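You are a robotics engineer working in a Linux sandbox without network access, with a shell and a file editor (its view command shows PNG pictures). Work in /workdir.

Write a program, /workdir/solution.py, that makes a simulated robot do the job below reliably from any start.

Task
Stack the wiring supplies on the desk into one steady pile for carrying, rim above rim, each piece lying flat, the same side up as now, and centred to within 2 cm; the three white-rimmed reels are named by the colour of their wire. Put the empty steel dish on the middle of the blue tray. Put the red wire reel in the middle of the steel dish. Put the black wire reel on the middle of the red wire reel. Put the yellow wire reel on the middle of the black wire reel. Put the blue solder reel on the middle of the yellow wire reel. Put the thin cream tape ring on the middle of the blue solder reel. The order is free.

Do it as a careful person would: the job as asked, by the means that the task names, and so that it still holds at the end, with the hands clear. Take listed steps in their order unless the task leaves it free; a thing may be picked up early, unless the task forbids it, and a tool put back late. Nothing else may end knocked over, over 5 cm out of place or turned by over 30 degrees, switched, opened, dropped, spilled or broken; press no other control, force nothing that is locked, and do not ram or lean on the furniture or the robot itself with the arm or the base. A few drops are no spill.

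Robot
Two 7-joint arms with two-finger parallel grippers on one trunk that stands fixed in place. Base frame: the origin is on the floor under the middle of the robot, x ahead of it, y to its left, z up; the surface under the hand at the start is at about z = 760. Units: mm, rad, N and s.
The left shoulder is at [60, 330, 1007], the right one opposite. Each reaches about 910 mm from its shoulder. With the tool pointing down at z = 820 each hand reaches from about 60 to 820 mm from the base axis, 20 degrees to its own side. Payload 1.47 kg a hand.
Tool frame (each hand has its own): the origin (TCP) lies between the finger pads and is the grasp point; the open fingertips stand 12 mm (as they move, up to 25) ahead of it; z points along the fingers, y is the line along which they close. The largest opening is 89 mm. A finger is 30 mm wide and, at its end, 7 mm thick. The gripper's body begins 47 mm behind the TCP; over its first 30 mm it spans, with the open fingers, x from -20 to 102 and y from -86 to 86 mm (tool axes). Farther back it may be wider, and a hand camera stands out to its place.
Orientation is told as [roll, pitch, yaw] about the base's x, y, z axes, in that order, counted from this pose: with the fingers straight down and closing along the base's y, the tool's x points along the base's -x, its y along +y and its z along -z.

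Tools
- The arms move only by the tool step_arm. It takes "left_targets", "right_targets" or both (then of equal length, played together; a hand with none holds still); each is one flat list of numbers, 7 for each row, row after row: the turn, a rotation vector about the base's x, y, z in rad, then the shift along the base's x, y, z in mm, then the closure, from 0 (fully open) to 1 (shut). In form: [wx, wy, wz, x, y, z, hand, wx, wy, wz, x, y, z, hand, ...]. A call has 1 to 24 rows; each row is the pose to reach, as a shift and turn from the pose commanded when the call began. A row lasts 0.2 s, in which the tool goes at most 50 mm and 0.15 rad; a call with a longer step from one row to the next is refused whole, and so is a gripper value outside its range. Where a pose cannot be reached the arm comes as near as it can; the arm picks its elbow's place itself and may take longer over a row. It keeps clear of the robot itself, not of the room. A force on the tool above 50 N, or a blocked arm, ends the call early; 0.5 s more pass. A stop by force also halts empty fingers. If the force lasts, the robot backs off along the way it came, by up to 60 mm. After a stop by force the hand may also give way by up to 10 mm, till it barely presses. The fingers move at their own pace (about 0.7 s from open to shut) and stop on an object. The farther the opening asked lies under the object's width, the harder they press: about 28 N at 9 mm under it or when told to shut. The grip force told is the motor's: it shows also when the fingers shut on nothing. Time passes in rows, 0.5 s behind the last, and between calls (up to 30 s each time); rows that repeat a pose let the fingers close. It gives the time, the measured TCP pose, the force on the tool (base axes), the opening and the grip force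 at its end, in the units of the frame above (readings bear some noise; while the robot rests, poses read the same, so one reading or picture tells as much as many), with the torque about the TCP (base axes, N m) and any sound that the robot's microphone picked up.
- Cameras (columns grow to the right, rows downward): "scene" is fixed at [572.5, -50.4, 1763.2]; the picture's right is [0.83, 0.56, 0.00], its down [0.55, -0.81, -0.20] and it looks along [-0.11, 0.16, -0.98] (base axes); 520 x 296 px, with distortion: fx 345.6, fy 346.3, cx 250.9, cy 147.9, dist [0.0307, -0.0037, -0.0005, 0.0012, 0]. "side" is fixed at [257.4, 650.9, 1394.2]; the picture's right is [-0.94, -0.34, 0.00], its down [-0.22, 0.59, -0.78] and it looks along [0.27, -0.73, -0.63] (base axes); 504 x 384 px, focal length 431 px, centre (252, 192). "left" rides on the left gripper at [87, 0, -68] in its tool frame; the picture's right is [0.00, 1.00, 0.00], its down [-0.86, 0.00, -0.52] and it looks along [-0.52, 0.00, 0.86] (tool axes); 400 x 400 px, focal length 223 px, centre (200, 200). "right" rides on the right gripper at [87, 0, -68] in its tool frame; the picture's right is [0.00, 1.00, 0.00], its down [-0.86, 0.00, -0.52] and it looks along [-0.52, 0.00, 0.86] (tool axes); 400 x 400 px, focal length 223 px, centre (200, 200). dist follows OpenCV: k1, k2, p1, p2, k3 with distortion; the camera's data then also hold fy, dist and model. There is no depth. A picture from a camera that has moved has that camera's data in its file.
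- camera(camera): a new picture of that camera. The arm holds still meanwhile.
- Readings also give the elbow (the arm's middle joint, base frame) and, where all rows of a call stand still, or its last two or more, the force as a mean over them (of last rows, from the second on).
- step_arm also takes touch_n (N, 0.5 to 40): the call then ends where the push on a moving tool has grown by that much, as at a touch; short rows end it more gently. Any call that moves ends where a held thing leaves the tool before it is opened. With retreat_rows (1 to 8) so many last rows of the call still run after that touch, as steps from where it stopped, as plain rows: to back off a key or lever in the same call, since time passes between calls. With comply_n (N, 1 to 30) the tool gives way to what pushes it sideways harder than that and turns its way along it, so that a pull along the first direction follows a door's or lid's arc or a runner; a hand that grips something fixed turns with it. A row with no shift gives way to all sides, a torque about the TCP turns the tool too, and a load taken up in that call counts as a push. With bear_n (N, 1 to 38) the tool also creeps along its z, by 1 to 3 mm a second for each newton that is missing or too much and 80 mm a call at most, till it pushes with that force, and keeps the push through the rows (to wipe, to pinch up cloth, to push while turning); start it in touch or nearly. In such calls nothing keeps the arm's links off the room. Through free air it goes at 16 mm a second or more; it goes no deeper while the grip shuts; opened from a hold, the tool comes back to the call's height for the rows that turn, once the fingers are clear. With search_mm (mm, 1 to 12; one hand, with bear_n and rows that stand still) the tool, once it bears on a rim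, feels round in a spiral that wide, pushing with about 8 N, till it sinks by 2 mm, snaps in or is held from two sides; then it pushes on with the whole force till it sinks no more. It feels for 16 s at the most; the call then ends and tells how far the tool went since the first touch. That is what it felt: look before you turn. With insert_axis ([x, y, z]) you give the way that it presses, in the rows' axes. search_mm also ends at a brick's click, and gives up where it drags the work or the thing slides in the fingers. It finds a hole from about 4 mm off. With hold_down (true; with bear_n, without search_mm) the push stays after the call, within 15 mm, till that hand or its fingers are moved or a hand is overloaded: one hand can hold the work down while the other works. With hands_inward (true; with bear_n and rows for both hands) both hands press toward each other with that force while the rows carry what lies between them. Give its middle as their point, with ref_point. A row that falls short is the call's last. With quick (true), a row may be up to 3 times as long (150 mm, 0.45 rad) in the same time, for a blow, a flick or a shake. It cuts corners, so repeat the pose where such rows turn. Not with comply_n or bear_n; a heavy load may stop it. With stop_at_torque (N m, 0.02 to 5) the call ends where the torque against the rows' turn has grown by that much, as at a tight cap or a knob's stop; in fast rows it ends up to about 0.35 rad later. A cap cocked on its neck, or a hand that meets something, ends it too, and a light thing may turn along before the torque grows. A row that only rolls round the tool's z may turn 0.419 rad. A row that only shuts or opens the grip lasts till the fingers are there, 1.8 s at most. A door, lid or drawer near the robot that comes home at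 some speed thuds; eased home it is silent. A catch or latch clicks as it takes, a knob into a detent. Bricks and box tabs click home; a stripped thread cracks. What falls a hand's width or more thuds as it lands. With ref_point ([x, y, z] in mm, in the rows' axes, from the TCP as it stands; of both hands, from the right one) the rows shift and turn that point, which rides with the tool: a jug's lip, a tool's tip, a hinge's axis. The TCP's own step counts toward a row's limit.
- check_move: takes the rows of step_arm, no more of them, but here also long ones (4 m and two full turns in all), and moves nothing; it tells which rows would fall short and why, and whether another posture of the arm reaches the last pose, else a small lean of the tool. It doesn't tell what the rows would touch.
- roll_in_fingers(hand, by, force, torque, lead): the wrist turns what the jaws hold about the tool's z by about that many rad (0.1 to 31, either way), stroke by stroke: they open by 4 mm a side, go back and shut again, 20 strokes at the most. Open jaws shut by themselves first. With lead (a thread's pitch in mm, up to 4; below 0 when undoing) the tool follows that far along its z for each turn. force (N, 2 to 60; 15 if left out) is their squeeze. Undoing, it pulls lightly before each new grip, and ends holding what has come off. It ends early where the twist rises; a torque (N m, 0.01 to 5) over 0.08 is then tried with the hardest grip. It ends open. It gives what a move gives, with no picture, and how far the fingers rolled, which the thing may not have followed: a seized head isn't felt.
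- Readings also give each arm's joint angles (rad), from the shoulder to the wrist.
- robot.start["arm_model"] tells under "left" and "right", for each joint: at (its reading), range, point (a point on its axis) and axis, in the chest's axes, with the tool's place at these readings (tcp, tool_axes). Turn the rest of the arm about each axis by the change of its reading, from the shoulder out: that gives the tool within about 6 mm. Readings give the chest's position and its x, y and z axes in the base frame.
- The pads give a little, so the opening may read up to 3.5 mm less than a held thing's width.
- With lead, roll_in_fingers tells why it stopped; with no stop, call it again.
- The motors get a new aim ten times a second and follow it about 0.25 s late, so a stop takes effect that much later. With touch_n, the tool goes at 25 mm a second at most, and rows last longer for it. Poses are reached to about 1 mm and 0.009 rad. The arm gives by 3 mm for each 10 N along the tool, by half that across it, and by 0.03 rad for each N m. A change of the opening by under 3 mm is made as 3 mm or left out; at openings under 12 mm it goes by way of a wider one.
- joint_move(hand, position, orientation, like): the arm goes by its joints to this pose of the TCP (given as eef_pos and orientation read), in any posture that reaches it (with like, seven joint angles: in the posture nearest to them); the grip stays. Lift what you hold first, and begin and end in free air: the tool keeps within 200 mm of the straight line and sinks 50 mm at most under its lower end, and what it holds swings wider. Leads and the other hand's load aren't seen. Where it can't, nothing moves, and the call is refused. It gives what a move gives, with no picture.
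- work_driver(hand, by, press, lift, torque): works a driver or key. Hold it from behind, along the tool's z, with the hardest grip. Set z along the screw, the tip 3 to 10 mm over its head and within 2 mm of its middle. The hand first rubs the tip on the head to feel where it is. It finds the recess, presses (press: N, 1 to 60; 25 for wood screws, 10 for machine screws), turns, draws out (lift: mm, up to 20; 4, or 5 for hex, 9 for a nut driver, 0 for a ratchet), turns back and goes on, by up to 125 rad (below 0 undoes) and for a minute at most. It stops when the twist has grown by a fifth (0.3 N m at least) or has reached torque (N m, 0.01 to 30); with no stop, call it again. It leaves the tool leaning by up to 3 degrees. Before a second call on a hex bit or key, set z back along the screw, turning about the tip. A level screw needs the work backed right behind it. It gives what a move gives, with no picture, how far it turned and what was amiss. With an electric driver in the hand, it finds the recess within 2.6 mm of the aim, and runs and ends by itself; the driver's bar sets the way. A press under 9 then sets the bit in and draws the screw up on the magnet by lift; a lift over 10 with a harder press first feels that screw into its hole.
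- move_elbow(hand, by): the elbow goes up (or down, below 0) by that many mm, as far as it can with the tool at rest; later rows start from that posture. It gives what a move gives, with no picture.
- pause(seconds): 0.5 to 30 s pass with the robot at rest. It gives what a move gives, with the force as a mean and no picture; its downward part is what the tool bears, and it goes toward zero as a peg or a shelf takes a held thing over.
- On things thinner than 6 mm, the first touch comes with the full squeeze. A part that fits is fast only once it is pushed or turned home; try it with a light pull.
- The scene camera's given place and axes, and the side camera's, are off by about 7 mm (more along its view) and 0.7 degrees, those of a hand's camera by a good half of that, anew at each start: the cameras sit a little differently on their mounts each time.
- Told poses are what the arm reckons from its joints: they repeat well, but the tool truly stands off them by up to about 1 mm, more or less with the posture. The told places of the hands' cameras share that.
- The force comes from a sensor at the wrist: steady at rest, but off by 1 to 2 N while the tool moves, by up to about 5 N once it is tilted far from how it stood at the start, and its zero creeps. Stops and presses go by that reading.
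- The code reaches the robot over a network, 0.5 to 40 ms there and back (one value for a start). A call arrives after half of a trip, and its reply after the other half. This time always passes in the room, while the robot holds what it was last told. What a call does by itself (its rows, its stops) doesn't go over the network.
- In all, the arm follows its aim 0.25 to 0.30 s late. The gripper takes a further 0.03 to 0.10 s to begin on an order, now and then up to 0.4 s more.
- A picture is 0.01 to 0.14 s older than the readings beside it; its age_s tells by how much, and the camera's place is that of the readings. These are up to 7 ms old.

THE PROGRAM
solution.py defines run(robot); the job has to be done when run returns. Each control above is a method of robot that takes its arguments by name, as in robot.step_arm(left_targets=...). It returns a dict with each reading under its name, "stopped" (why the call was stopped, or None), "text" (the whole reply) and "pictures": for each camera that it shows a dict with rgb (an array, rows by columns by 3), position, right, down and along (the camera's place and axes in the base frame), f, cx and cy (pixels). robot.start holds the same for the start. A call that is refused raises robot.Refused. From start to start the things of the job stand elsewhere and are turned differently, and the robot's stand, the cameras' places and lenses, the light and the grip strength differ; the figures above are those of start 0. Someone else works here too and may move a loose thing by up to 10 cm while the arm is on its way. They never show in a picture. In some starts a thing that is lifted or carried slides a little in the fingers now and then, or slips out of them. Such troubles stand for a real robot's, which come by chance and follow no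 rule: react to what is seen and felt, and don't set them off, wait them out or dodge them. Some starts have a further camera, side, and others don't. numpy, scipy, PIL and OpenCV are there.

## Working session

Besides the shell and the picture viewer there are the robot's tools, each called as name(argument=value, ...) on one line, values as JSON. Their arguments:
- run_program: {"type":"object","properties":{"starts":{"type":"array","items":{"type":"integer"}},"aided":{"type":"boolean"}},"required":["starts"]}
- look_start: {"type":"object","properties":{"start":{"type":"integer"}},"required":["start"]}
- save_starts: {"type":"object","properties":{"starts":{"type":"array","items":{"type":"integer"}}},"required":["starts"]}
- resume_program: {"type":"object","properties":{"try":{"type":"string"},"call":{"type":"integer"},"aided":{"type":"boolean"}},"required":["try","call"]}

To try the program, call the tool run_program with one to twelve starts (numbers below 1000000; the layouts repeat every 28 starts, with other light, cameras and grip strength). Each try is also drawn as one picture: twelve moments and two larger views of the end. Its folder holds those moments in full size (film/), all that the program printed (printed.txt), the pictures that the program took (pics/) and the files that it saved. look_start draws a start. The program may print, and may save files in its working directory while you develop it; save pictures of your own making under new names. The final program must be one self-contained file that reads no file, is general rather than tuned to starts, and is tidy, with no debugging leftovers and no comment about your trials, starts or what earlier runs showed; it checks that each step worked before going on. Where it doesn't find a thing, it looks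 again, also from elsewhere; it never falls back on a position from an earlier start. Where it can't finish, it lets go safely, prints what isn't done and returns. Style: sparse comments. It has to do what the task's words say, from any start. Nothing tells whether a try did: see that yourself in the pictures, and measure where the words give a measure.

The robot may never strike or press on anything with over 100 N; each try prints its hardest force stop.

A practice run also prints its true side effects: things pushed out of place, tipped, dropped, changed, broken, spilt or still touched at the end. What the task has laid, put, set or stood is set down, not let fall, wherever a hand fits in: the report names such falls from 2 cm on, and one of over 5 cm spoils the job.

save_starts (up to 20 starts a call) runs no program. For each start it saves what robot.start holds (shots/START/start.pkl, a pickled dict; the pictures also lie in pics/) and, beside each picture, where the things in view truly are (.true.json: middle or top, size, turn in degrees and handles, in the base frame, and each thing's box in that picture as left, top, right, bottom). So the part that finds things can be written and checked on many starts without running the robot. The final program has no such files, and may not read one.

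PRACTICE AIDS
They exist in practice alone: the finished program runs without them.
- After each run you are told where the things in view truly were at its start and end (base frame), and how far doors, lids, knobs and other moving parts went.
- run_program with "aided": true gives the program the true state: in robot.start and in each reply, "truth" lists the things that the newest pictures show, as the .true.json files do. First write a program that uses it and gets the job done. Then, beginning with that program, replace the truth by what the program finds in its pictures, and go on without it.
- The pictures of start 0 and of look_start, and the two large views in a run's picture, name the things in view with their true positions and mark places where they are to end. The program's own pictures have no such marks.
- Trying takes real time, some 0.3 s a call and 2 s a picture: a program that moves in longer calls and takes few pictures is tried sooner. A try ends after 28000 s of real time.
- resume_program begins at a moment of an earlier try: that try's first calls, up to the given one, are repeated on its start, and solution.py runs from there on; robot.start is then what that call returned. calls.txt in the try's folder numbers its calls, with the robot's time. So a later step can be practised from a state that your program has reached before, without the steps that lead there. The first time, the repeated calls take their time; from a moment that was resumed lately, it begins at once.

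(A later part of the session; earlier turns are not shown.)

run_program(starts=[58,59,60,62,64,65,66])

```text
start 58: the program ran to its end; ended at 364 s after 187 calls; force stops 0; side effects: none; picture: runs/015_start58/film.png
truly, at the start (base frame, mm): steel dish middle [286.0, 186.0, 776.0], turned 108.0 degrees; parts tray middle [287.0, -195.0, 770.0], turned 175.0 degrees; wire reel middle [554.0, -3.0, 776.0], turned -133.0 degrees; wire reel middle [445.0, -219.0, 776.0], turned -179.0 degrees; wire reel middle [554.0, -112.0, 776.0], turned -132.0 degrees; solder reel middle [268.0, -23.0, 773.0], turned 162.0 degrees; tape roll middle [743.0, 67.0, 762.0], turned -148.0 degrees; microfibre cloth middle [397.0, -418.0, 761.0], its own corners [[498.0, -498.0, 761.0], [479.0, -322.0, 761.0], [302.0, -340.0, 761.0], [321.0, -516.0, 761.0]], 100% lying open; screen wipe middle [599.0, -416.0, 761.0], its own corners [[625.0, -417.0, 763.0], [616.0, -397.0, 763.0], [574.0, -416.0, 761.0], [583.0, -436.0, 761.0]], 100% lying open; screen wipe middle [575.0, 150.0, 763.0], its own corners [[599.0, 134.0, 762.0], [596.0, 169.0, 762.0], [551.0, 166.0, 767.0], [555.0, 131.0, 771.0]], 100% lying open; screen wipe middle [578.0, 129.0, 762.0], its own corners [[618.0, 123.0, 760.0], [570.0, 168.0, 761.0], [540.0, 134.0, 771.0], [586.0, 89.0, 762.0]], 100% lying open; charging lead plug middle [548.0, 236.0, 763.0], turned -82.0 degrees; screen wipe middle [601.0, 121.0, 761.0], its own corners [[639.0, 108.0, 761.0], [628.0, 151.0, 760.0], [564.0, 134.0, 765.0], [575.0, 91.0, 763.0]], 100% lying open; charging lead middle [467.0, 281.0, 762.0]; lens protector pack middle [668.0, 254.0, 807.0], turned 105.0 degrees; suction cup middle [672.0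, 127.0, 770.0], turned 90.0 degrees
truly, at the end (base frame, mm): steel dish middle [289.0, -194.0, 780.0], turned 148.0 degrees; parts tray middle [287.0, -195.0, 770.0], turned 175.0 degrees; wire reel middle [289.0, -194.0, 784.0], turned -126.0 degrees; wire reel middle [289.0, -194.0, 816.0], turned -168.0 degrees; wire reel middle [288.0, -195.0, 848.0], turned -122.0 degrees; solder reel middle [288.0, -195.0, 877.0], turned 133.0 degrees; tape roll middle [287.0, -195.0, 892.0], turned 153.0 degrees; microfibre cloth middle [397.0, -418.0, 761.0], its own corners [[498.0, -498.0, 761.0], [479.0, -322.0, 761.0], [302.0, -340.0, 761.0], [321.0, -516.0, 761.0]], 100% lying open; charging lead middle [467.0, 281.0, 762.0]; video signal meter middle [490.0, 570.0, 992.0], turned 85.0 degrees; channel dial middle [515.0, 586.0, 985.0], turned to 0.0 degrees (shut 0.0, open 180.0); charging lead plug middle [548.0, 236.0, 763.0], turned -82.0 degrees; screen protector sleeve middle [556.0, 375.0, 763.0], turned 85.0 degrees; lens film card middle [571.0, 330.0, 761.0], turned 75.0 degrees; screen protector sleeve middle [577.0, 378.0, 765.0], turned 84.0 degrees
truly, parts that move: channel dial turns from 0 (shut) to 180 (open) degrees: 0 at the start, 0 to 0 on the way, 0 at the end; flight stack case lid turns from 0 (shut) to 170 (open) degrees: -0 at the start, -0 to -0 on the way, -0 at the end; first drone motor bell turns from 0 (shut) to 360 (open) degrees: -0 at the start, -0 to -0 on the way, -0 at the end; second drone motor bell turns from 0 (shut) to 360 (open) degrees: 0 at the start, 0 to 0 on the way, 0 at the end
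[187 t364] The pile is complete.
calls 187 pics 57 cpu 37 wall 309

start 59: the program ran to its end; ended at 361 s after 188 calls; force stops 0; side effects: none; picture: runs/015_start59/film.png
truly, at the start (base frame, mm): steel dish middle [473.0, 198.0, 776.0], turned -65.0 degrees; parts tray middle [440.0, -20.0, 770.0], turned 90.0 degrees; wire reel middle [540.0, -30.0, 776.0], turned 102.0 degrees; wire reel middle [424.0, -192.0, 776.0], turned -130.0 degrees; wire reel middle [607.0, -128.0, 776.0], turned 169.0 degrees; solder reel middle [324.0, -62.0, 773.0], turned -170.0 degrees; tape roll middle [748.0, 63.0, 762.0], turned -80.0 degrees; charging lead middle [467.0, 281.0, 762.0]; charging lead plug middle [548.0, 236.0, 763.0], turned -82.0 degrees; screen wipe middle [575.0, 150.0, 763.0], its own corners [[599.0, 134.0, 762.0], [596.0, 169.0, 762.0], [551.0, 166.0, 767.0], [555.0, 131.0, 771.0]], 100% lying open; screen wipe middle [578.0, 129.0, 762.0], its own corners [[618.0, 123.0, 760.0], [570.0, 168.0, 761.0], [540.0, 134.0, 771.0], [586.0, 89.0, 762.0]], 100% lying open; microfibre cloth middle [397.0, -418.0, 761.0], its own corners [[498.0, -498.0, 761.0], [479.0, -322.0, 761.0], [302.0, -340.0, 761.0], [321.0, -516.0, 761.0]], 100% lying open; screen wipe middle [601.0, 121.0, 761.0], its own corners [[639.0, 108.0, 761.0], [628.0, 151.0, 760.0], [564.0, 134.0, 765.0], [575.0, 91.0, 763.0]], 100% lying open; lens protector pack middle [668.0, 254.0, 807.0], turned 105.0 degrees; lens film card middle [571.0, 330.0, 761.0], turned 75.0 degrees; screen protector sleeve middle [556.0, 375.0, 763.0], turned 85.0 degrees
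truly, at the end (base frame, mm): steel dish middle [440.0, -17.0, 780.0], turned -86.0 degrees; parts tray middle [440.0, -20.0, 770.0], turned 90.0 degrees; wire reel middle [441.0, -16.0, 784.0], turned 121.0 degrees; wire reel middle [442.0, -16.0, 816.0], turned -110.0 degrees; wire reel middle [442.0, -16.0, 848.0], turned -172.0 degrees; solder reel middle [443.0, -16.0, 877.0], turned -179.0 degrees; tape roll middle [442.0, -15.0, 892.0], turned -99.0 degrees; meter power switch middle [514.0, 540.0, 987.0], turned to -18.0 degrees (shut -18.0, open 18.0); microfibre cloth middle [397.0, -418.0, 761.0], its own corners [[498.0, -498.0, 761.0], [479.0, -322.0, 761.0], [302.0, -340.0, 761.0], [321.0, -516.0, 761.0]], 100% lying open; charging lead middle [467.0, 281.0, 762.0]; video signal meter middle [490.0, 570.0, 992.0], turned 85.0 degrees; channel dial middle [515.0, 586.0, 985.0], turned to 0.0 degrees (shut 0.0, open 180.0); charging lead plug middle [548.0, 236.0, 763.0], turned -82.0 degrees; screen protector sleeve middle [556.0, 375.0, 763.0], turned 85.0 degrees; lens film card middle [571.0, 330.0, 761.0], turned 75.0 degrees; screen protector sleeve middle [577.0, 378.0, 765.0], turned 84.0 degrees
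truly, parts that move: channel dial turns from 0 (shut) to 180 (open) degrees: 0 at the start, 0 to 0 on the way, 0 at the end; flight stack case lid turns from 0 (shut) to 170 (open) degrees: -0 at the start, -0 to -0 on the way, -0 at the end; first drone motor bell turns from 0 (shut) to 360 (open) degrees: -0 at the start, -0 to -0 on the way, -0 at the end; second drone motor bell turns from 0 (shut) to 360 (open) degrees: 0 at the start, 0 to 0 on the way, 0 at the end; meter power switch turns from -18 (shut) to 18 (open) degrees: -18 at the start, -18 to -18 on the way, -18 at the end
[188 t361] The pile is complete.
calls 188 pics 57 cpu 37 wall 309

start 60: the program ran to its end; ended at 358 s after 189 calls; force stops 0; side effects: none; picture: runs/015_start60/film.png
truly, at the start (base frame, mm): steel dish middle [407.0, 152.0, 776.0], turned 145.0 degrees; parts tray middle [440.0, -20.0, 770.0], turned 90.0 degrees; wire reel middle [573.0, -31.0, 776.0], turned -169.0 degrees; wire reel middle [336.0, -196.0, 776.0], turned 135.0 degrees; wire reel middle [560.0, -130.0, 776.0], turned 90.0 degrees; solder reel middle [315.0, -3.0, 773.0], turned -15.0 degrees; tape roll middle [723.0, 10.0, 762.0], turned 13.0 degrees; screen wipe middle [575.0, 150.0, 763.0], its own corners [[599.0, 134.0, 762.0], [596.0, 169.0, 762.0], [551.0, 166.0, 767.0], [555.0, 131.0, 771.0]], 100% lying open; screen wipe middle [578.0, 129.0, 762.0], its own corners [[618.0, 123.0, 760.0], [570.0, 168.0, 761.0], [540.0, 134.0, 771.0], [586.0, 89.0, 762.0]], 100% lying open; screen wipe middle [601.0, 121.0, 761.0], its own corners [[639.0, 108.0, 761.0], [628.0, 151.0, 760.0], [564.0, 134.0, 765.0], [575.0, 91.0, 763.0]], 100% lying open; charging lead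 plug middle [548.0, 236.0, 763.0], turned -82.0 degrees; charging lead middle [467.0, 281.0, 762.0]; suction cup middle [672.0, 127.0, 770.0], turned 90.0 degrees; lens protector pack middle [668.0, 254.0, 807.0], turned 105.0 degrees; phone charger middle [684.0, 192.0, 770.0], turned 88.0 degrees; lens film card middle [571.0, 330.0, 761.0], turned 75.0 degrees
truly, at the end (base frame, mm): steel dish middle [440.0, -16.0, 780.0], turned 136.0 degrees; parts tray middle [440.0, -20.0, 770.0], turned 90.0 degrees; wire reel middle [439.0, -16.0, 784.0], turned -107.0 degrees; wire reel middle [439.0, -16.0, 816.0], turned 145.0 degrees; wire reel middle [439.0, -16.0, 848.0], turned 110.0 degrees; solder reel middle [438.0, -16.0, 877.0], turned -25.0 degrees; tape roll middle [439.0, -17.0, 892.0], turned 23.0 degrees; microfibre cloth middle [397.0, -418.0, 761.0], its own corners [[498.0, -498.0, 761.0], [479.0, -322.0, 761.0], [302.0, -340.0, 761.0], [321.0, -516.0, 761.0]], 100% lying open; charging lead middle [467.0, 281.0, 762.0]; video signal meter middle [490.0, 570.0, 992.0], turned 85.0 degrees; charging lead plug middle [548.0, 236.0, 763.0], turned -82.0 degrees; screen protector sleeve middle [556.0, 375.0, 763.0], turned 85.0 degrees; lens film card middle [571.0, 330.0, 761.0], turned 75.0 degrees; screen protector sleeve middle [577.0, 378.0, 765.0], turned 84.0 degrees; charging lead plug middle [556.0, 135.0, 763.0], turned -80.0 degrees
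truly, parts that move: flight stack case lid turns from 0 (shut) to 170 (open) degrees: -0 at the start, -0 to -0 on the way, -0 at the end; first drone motor bell turns from 0 (shut) to 360 (open) degrees: -0 at the start, -0 to -0 on the way, -0 at the end; second drone motor bell turns from 0 (shut) to 360 (open) degrees: 0 at the start, 0 to 0 on the way, 0 at the end
[189 t358] The pile is complete.
calls 189 pics 57 cpu 38 wall 295

start 62: the program ran to its end; ended at 357 s after 188 calls; force stops 0; side effects: none; picture: runs/015_start62/film.png
truly, at the start (base frame, mm): steel dish middle [460.0, 220.0, 776.0], turned 42.0 degrees; parts tray middle [401.0, -198.0, 770.0], turned -1.0 degrees; wire reel middle [683.0, -69.0, 776.0], turned -131.0 degrees; wire reel middle [556.0, -182.0, 776.0], turned -15.0 degrees; wire reel middle [653.0, -167.0, 776.0], turned 106.0 degrees; solder reel middle [358.0, 17.0, 773.0], turned 115.0 degrees; tape roll middle [546.0, 42.0, 762.0], turned -160.0 degrees; charging lead middle [567.0, 281.0, 762.0]; charging lead plug middle [648.0, 236.0, 763.0], turned -82.0 degrees; screen wipe middle [675.0, 150.0, 763.0], its own corners [[699.0, 134.0, 762.0], [696.0, 169.0, 762.0], [651.0, 166.0, 767.0], [655.0, 131.0, 771.0]], 100% lying open; screen wipe middle [678.0, 129.0, 762.0], its own corners [[718.0, 123.0, 760.0], [670.0, 168.0, 761.0], [640.0, 134.0, 771.0], [686.0, 89.0, 762.0]], 100% lying open; lens protector pack middle [768.0, 254.0, 807.0], turned 105.0 degrees; lens film card middle [671.0, 330.0, 761.0], turned 75.0 degrees; screen wipe middle [701.0, 121.0, 761.0], its own corners [[739.0, 108.0, 761.0], [728.0, 151.0, 760.0], [664.0, 134.0, 765.0], [675.0, 91.0, 763.0]],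 100% lying open; screen protector sleeve middle [656.0, 375.0, 763.0], turned 85.0 degrees; camera glass sleeve middle [783.0, 283.0, 804.0], turned 94.0 degrees
truly, at the end (base frame, mm): steel dish middle [402.0, -199.0, 780.0], turned 72.0 degrees; parts tray middle [401.0, -198.0, 770.0], turned -1.0 degrees; wire reel middle [402.0, -199.0, 784.0], turned -93.0 degrees; wire reel middle [401.0, -199.0, 816.0], turned -15.0 degrees; wire reel middle [401.0, -199.0, 848.0], turned 121.0 degrees; solder reel middle [401.0, -201.0, 877.0], turned 105.0 degrees; tape roll middle [400.0, -200.0, 892.0], turned 169.0 degrees; microfibre cloth middle [497.0, -418.0, 761.0], its own corners [[598.0, -498.0, 761.0], [579.0, -322.0, 761.0], [402.0, -340.0, 761.0], [421.0, -516.0, 761.0]], 100% lying open; charging lead middle [567.0, 281.0, 762.0]; video signal meter middle [590.0, 570.0, 992.0], turned 85.0 degrees
truly, parts that move: channel dial turns from 0 (shut) to 180 (open) degrees: 0 at the start, 0 to 0 on the way, 0 at the end; flight stack case lid turns from 0 (shut) to 170 (open) degrees: -0 at the start, -0 to -0 on the way, -0 at the end; first drone motor bell turns from 0 (shut) to 360 (open) degrees: -0 at the start, -0 to -0 on the way, -0 at the end; second drone motor bell turns from 0 (shut) to 360 (open) degrees: 0 at the start, 0 to 0 on the way, 0 at the end
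[123 t253] Setback: the yellow wire reel is not where it was
[188 t357] The pile is complete.
calls 188 pics 58 cpu 39 wall 316

start 64: the program ran to its end; ended at 350 s after 186 calls; force stops 0; side effects: none; picture: runs/015_start64/film.png
truly, at the start (base frame, mm): steel dish middle [317.0, 195.0, 776.0], turned 121.0 degrees; parts tray middle [311.0, -182.0, 770.0], turned -104.0 degrees; wire reel middle [570.0, 0.0, 776.0], turned 90.0 degrees; wire reel middle [423.0, -217.0, 776.0], turned -96.0 degrees; wire reel middle [571.0, -168.0, 776.0], turned -128.0 degrees; solder reel middle [279.0, -13.0, 773.0], turned 163.0 degrees; tape roll middle [654.0, 21.0, 762.0], turned -164.0 degrees; screen wipe middle [575.0, 150.0, 763.0], its own corners [[599.0, 134.0, 762.0], [596.0, 169.0, 762.0], [551.0, 166.0, 767.0], [555.0, 131.0, 771.0]], 100% lying open; screen wipe middle [578.0, 129.0, 762.0], its own corners [[618.0, 123.0, 760.0], [570.0, 168.0, 761.0], [540.0, 134.0, 771.0], [586.0, 89.0, 762.0]], 100% lying open; charging lead plug middle [548.0, 236.0, 763.0], turned -82.0 degrees; screen wipe middle [601.0, 121.0, 761.0], its own corners [[639.0, 108.0, 761.0], [628.0, 151.0, 760.0], [564.0, 134.0, 765.0], [575.0, 91.0, 763.0]], 100% lying open; charging lead middle [467.0, 281.0, 762.0]; lens protector pack middle [668.0, 254.0, 807.0], turned 105.0 degrees; suction cup middle [672.0, 127.0, 770.0], turned 90.0 degrees; phone charger middle [684.0, 192.0, 770.0], turned 88.0 degrees; camera glass sleeve middle [683.0, 283.0, 804.0], turned 94.0 degrees
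truly, at the end (base frame, mm): steel dish middle [311.0, -182.0, 780.0], turned 92.0 degrees; parts tray middle [311.0, -182.0, 770.0], turned -104.0 degrees; wire reel middle [311.0, -181.0, 784.0], turned 95.0 degrees; wire reel middle [311.0, -181.0, 816.0], turned -86.0 degrees; wire reel middle [311.0, -181.0, 848.0], turned -119.0 degrees; solder reel middle [311.0, -181.0, 877.0], turned 133.0 degrees; tape roll middle [309.0, -180.0, 892.0], turned 115.0 degrees; microfibre cloth middle [397.0, -418.0, 761.0], its own corners [[498.0, -498.0, 761.0], [479.0, -322.0, 761.0], [302.0, -340.0, 761.0], [321.0, -516.0, 761.0]], 100% lying open; charging lead middle [467.0, 281.0, 762.0]; video signal meter middle [490.0, 570.0, 992.0], turned 85.0 degrees; channel dial middle [515.0, 586.0, 985.0], turned to 0.0 degrees (shut 0.0, open 180.0); charging lead plug middle [548.0, 236.0, 763.0], turned -82.0 degrees; screen protector sleeve middle [556.0, 375.0, 763.0], turned 85.0 degrees; lens film card middle [571.0, 330.0, 761.0], turned 75.0 degrees; screen protector sleeve middle [577.0, 378.0, 765.0], turned 84.0 degrees; charging lead plug middle [556.0, 135.0, 763.0], turned -80.0 degrees
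truly, parts that move: channel dial turns from 0 (shut) to 180 (open) degrees: 0 at the start, 0 to 0 on the way, 0 at the end; flight stack case lid turns from 0 (shut) to 170 (open) degrees: -0 at the start, -0 to -0 on the way, -0 at the end; first drone motor bell turns from 0 (shut) to 360 (open) degrees: -0 at the start, -0 to -0 on the way, -0 at the end; second drone motor bell turns from 0 (shut) to 360 (open) degrees: 0 at the start, 0 to 0 on the way, 0 at the end
[186 t350] The pile is complete.
calls 186 pics 57 cpu 37 wall 305

start 65: the program ran to its end; ended at 351 s after 185 calls; force stops 0; side effects: none; picture: runs/015_start65/film.png
truly, at the start (base frame, mm): steel dish middle [422.0, 212.0, 776.0], turned 87.0 degrees; parts tray middle [330.0, -190.0, 770.0], turned 163.0 degrees; wire reel middle [588.0, 31.0, 776.0], turned -148.0 degrees; wire reel middle [491.0, -137.0, 776.0], turned -65.0 degrees; wire reel middle [606.0, -102.0, 776.0], turned 128.0 degrees; solder reel middle [283.0, -6.0, 773.0], turned -160.0 degrees; tape roll middle [438.0, 54.0, 762.0], turned 123.0 degrees; charging lead plug middle [548.0, 236.0, 763.0], turned -82.0 degrees; screen wipe middle [575.0, 150.0, 763.0], its own corners [[599.0, 134.0, 762.0], [596.0, 169.0, 762.0], [551.0, 166.0, 767.0], [555.0, 131.0, 771.0]], 100% lying open; charging lead middle [467.0, 281.0, 762.0]; screen wipe middle [578.0, 129.0, 762.0], its own corners [[618.0, 123.0, 760.0], [570.0, 168.0, 761.0], [540.0, 134.0, 771.0], [586.0, 89.0, 762.0]], 100% lying open; screen wipe middle [601.0, 121.0, 761.0], its own corners [[639.0, 108.0, 761.0], [628.0, 151.0, 760.0], [564.0, 134.0, 765.0], [575.0, 91.0, 763.0]], 100% lying open; lens protector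 pack middle [668.0, 254.0, 807.0], turned 105.0 degrees; lens film card middle [571.0, 330.0, 761.0], turned 75.0 degrees; camera glass sleeve middle [683.0, 283.0, 804.0], turned 94.0 degrees; phone charger middle [684.0, 192.0, 770.0], turned 88.0 degrees
truly, at the end (base frame, mm): steel dish middle [331.0, -190.0, 780.0], turned 107.0 degrees; parts tray middle [330.0, -190.0, 770.0], turned 163.0 degrees; wire reel middle [330.0, -191.0, 784.0], turned -177.0 degrees; wire reel middle [331.0, -190.0, 816.0], turned -56.0 degrees; wire reel middle [332.0, -190.0, 848.0], turned 138.0 degrees; solder reel middle [333.0, -189.0, 877.0], turned 173.0 degrees; tape roll middle [332.0, -189.0, 892.0], turned 74.0 degrees; meter power switch middle [514.0, 540.0, 987.0], turned to -18.0 degrees (shut -18.0, open 18.0); microfibre cloth middle [397.0, -418.0, 761.0], its own corners [[498.0, -498.0, 761.0], [479.0, -322.0, 761.0], [302.0, -340.0, 761.0], [321.0, -516.0, 761.0]], 100% lying open; charging lead middle [467.0, 281.0, 762.0]; video signal meter middle [490.0, 570.0, 992.0], turned 85.0 degrees; channel dial middle [515.0, 586.0, 985.0], turned to 0.0 degrees (shut 0.0, open 180.0); charging lead plug middle [548.0, 236.0, 763.0], turned -82.0 degrees; screen protector sleeve middle [556.0, 375.0, 763.0], turned 85.0 degrees; lens film card middle [571.0, 330.0, 761.0], turned 75.0 degrees; screen protector sleeve middle [577.0, 378.0, 765.0], turned 84.0 degrees
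truly, parts that move: meter power switch turns from -18 (shut) to 18 (open) degrees: -18 at the start, -18 to -18 on the way, -18 at the end; channel dial turns from 0 (shut) to 180 (open) degrees: 0 at the start, 0 to 0 on the way, 0 at the end; flight stack case lid turns from 0 (shut) to 170 (open) degrees: -0 at the start, -0 to -0 on the way, -0 at the end; first drone motor bell turns from 0 (shut) to 360 (open) degrees: -0 at the start, -0 to -0 on the way, -0 at the end; second drone motor bell turns from 0 (shut) to 360 (open) degrees: 0 at the start, 0 to 0 on the way, 0 at the end
[185 t351] The pile is complete.
calls 185 pics 57 cpu 38 wall 305

start 66: the program ran to its end; ended at 344 s after 187 calls; force stops 0; side effects: none; picture: runs/015_start66/film.png
truly, at the start (base frame, mm): steel dish middle [469.0, 208.0, 776.0], turned -116.0 degrees; parts tray middle [414.0, 57.0, 770.0], turned -117.0 degrees; wire reel middle [570.0, 0.0, 776.0], turned 90.0 degrees; wire reel middle [405.0, -185.0, 776.0], turned -15.0 degrees; wire reel middle [605.0, -137.0, 776.0], turned -5.0 degrees; solder reel middle [243.0, -1.0, 773.0], turned 88.0 degrees; tape roll middle [538.0, 70.0, 762.0], turned 120.0 degrees; charging lead plug middle [548.0, 236.0, 763.0], turned -82.0 degrees; charging lead middle [467.0, 281.0, 762.0]; screen wipe middle [575.0, 150.0, 763.0], its own corners [[599.0, 134.0, 762.0], [596.0, 169.0, 762.0], [551.0, 166.0, 767.0], [555.0, 131.0, 771.0]], 100% lying open; screen wipe middle [578.0, 129.0, 762.0], its own corners [[618.0, 123.0, 760.0], [570.0, 168.0, 761.0], [540.0, 134.0, 771.0], [586.0, 89.0, 762.0]], 100% lying open; lens protector pack middle [668.0, 254.0, 807.0], turned 105.0 degrees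; lens film card middle [571.0, 330.0, 761.0], turned 75.0 degrees; screen wipe middle [601.0, 121.0, 761.0], its own corners [[639.0, 108.0, 761.0], [628.0, 151.0, 760.0], [564.0, 134.0, 765.0], [575.0, 91.0, 763.0]], 100% lying open; camera glass sleeve middle [683.0, 283.0, 804.0], turned 94.0 degrees; screen protector sleeve middle [556.0, 375.0, 763.0], turned 85.0 degrees
truly, at the end (base frame, mm): steel dish middle [411.0, 58.0, 780.0], turned -147.0 degrees; parts tray middle [414.0, 57.0, 770.0], turned -117.0 degrees; wire reel middle [411.0, 58.0, 784.0], turned 71.0 degrees; wire reel middle [412.0, 58.0, 816.0], turned 2.0 degrees; wire reel middle [411.0, 57.0, 848.0], turned 25.0 degrees; solder reel middle [411.0, 58.0, 877.0], turned 75.0 degrees; tape roll middle [409.0, 59.0, 892.0], turned 66.0 degrees; microfibre cloth middle [397.0, -418.0, 761.0], its own corners [[498.0, -498.0, 761.0], [479.0, -322.0, 761.0], [302.0, -340.0, 761.0], [321.0, -516.0, 761.0]], 100% lying open; charging lead middle [467.0, 281.0, 762.0]; video signal meter middle [490.0, 570.0, 992.0], turned 85.0 degrees; charging lead plug middle [548.0, 236.0, 763.0], turned -82.0 degrees; screen protector sleeve middle [556.0, 375.0, 763.0], turned 85.0 degrees; lens film card middle [571.0, 330.0, 761.0], turned 75.0 degrees; screen protector sleeve middle [577.0, 378.0, 765.0], turned 84.0 degrees
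truly, parts that move: flight stack case lid turns from 0 (shut) to 170 (open) degrees: -0 at the start, -0 to -0 on the way, -0 at the end; first drone motor bell turns from 0 (shut) to 360 (open) degrees: -0 at the start, -0 to -0 on the way, -0 at the end; second drone motor bell turns from 0 (shut) to 360 (open) degrees: 0 at the start, 0 to 0 on the way, 0 at the end
[99 t196] Setback: the black wire reel is not where it was
[187 t344] The pile is complete.
calls 187 pics 58 cpu 38 wall 314
```

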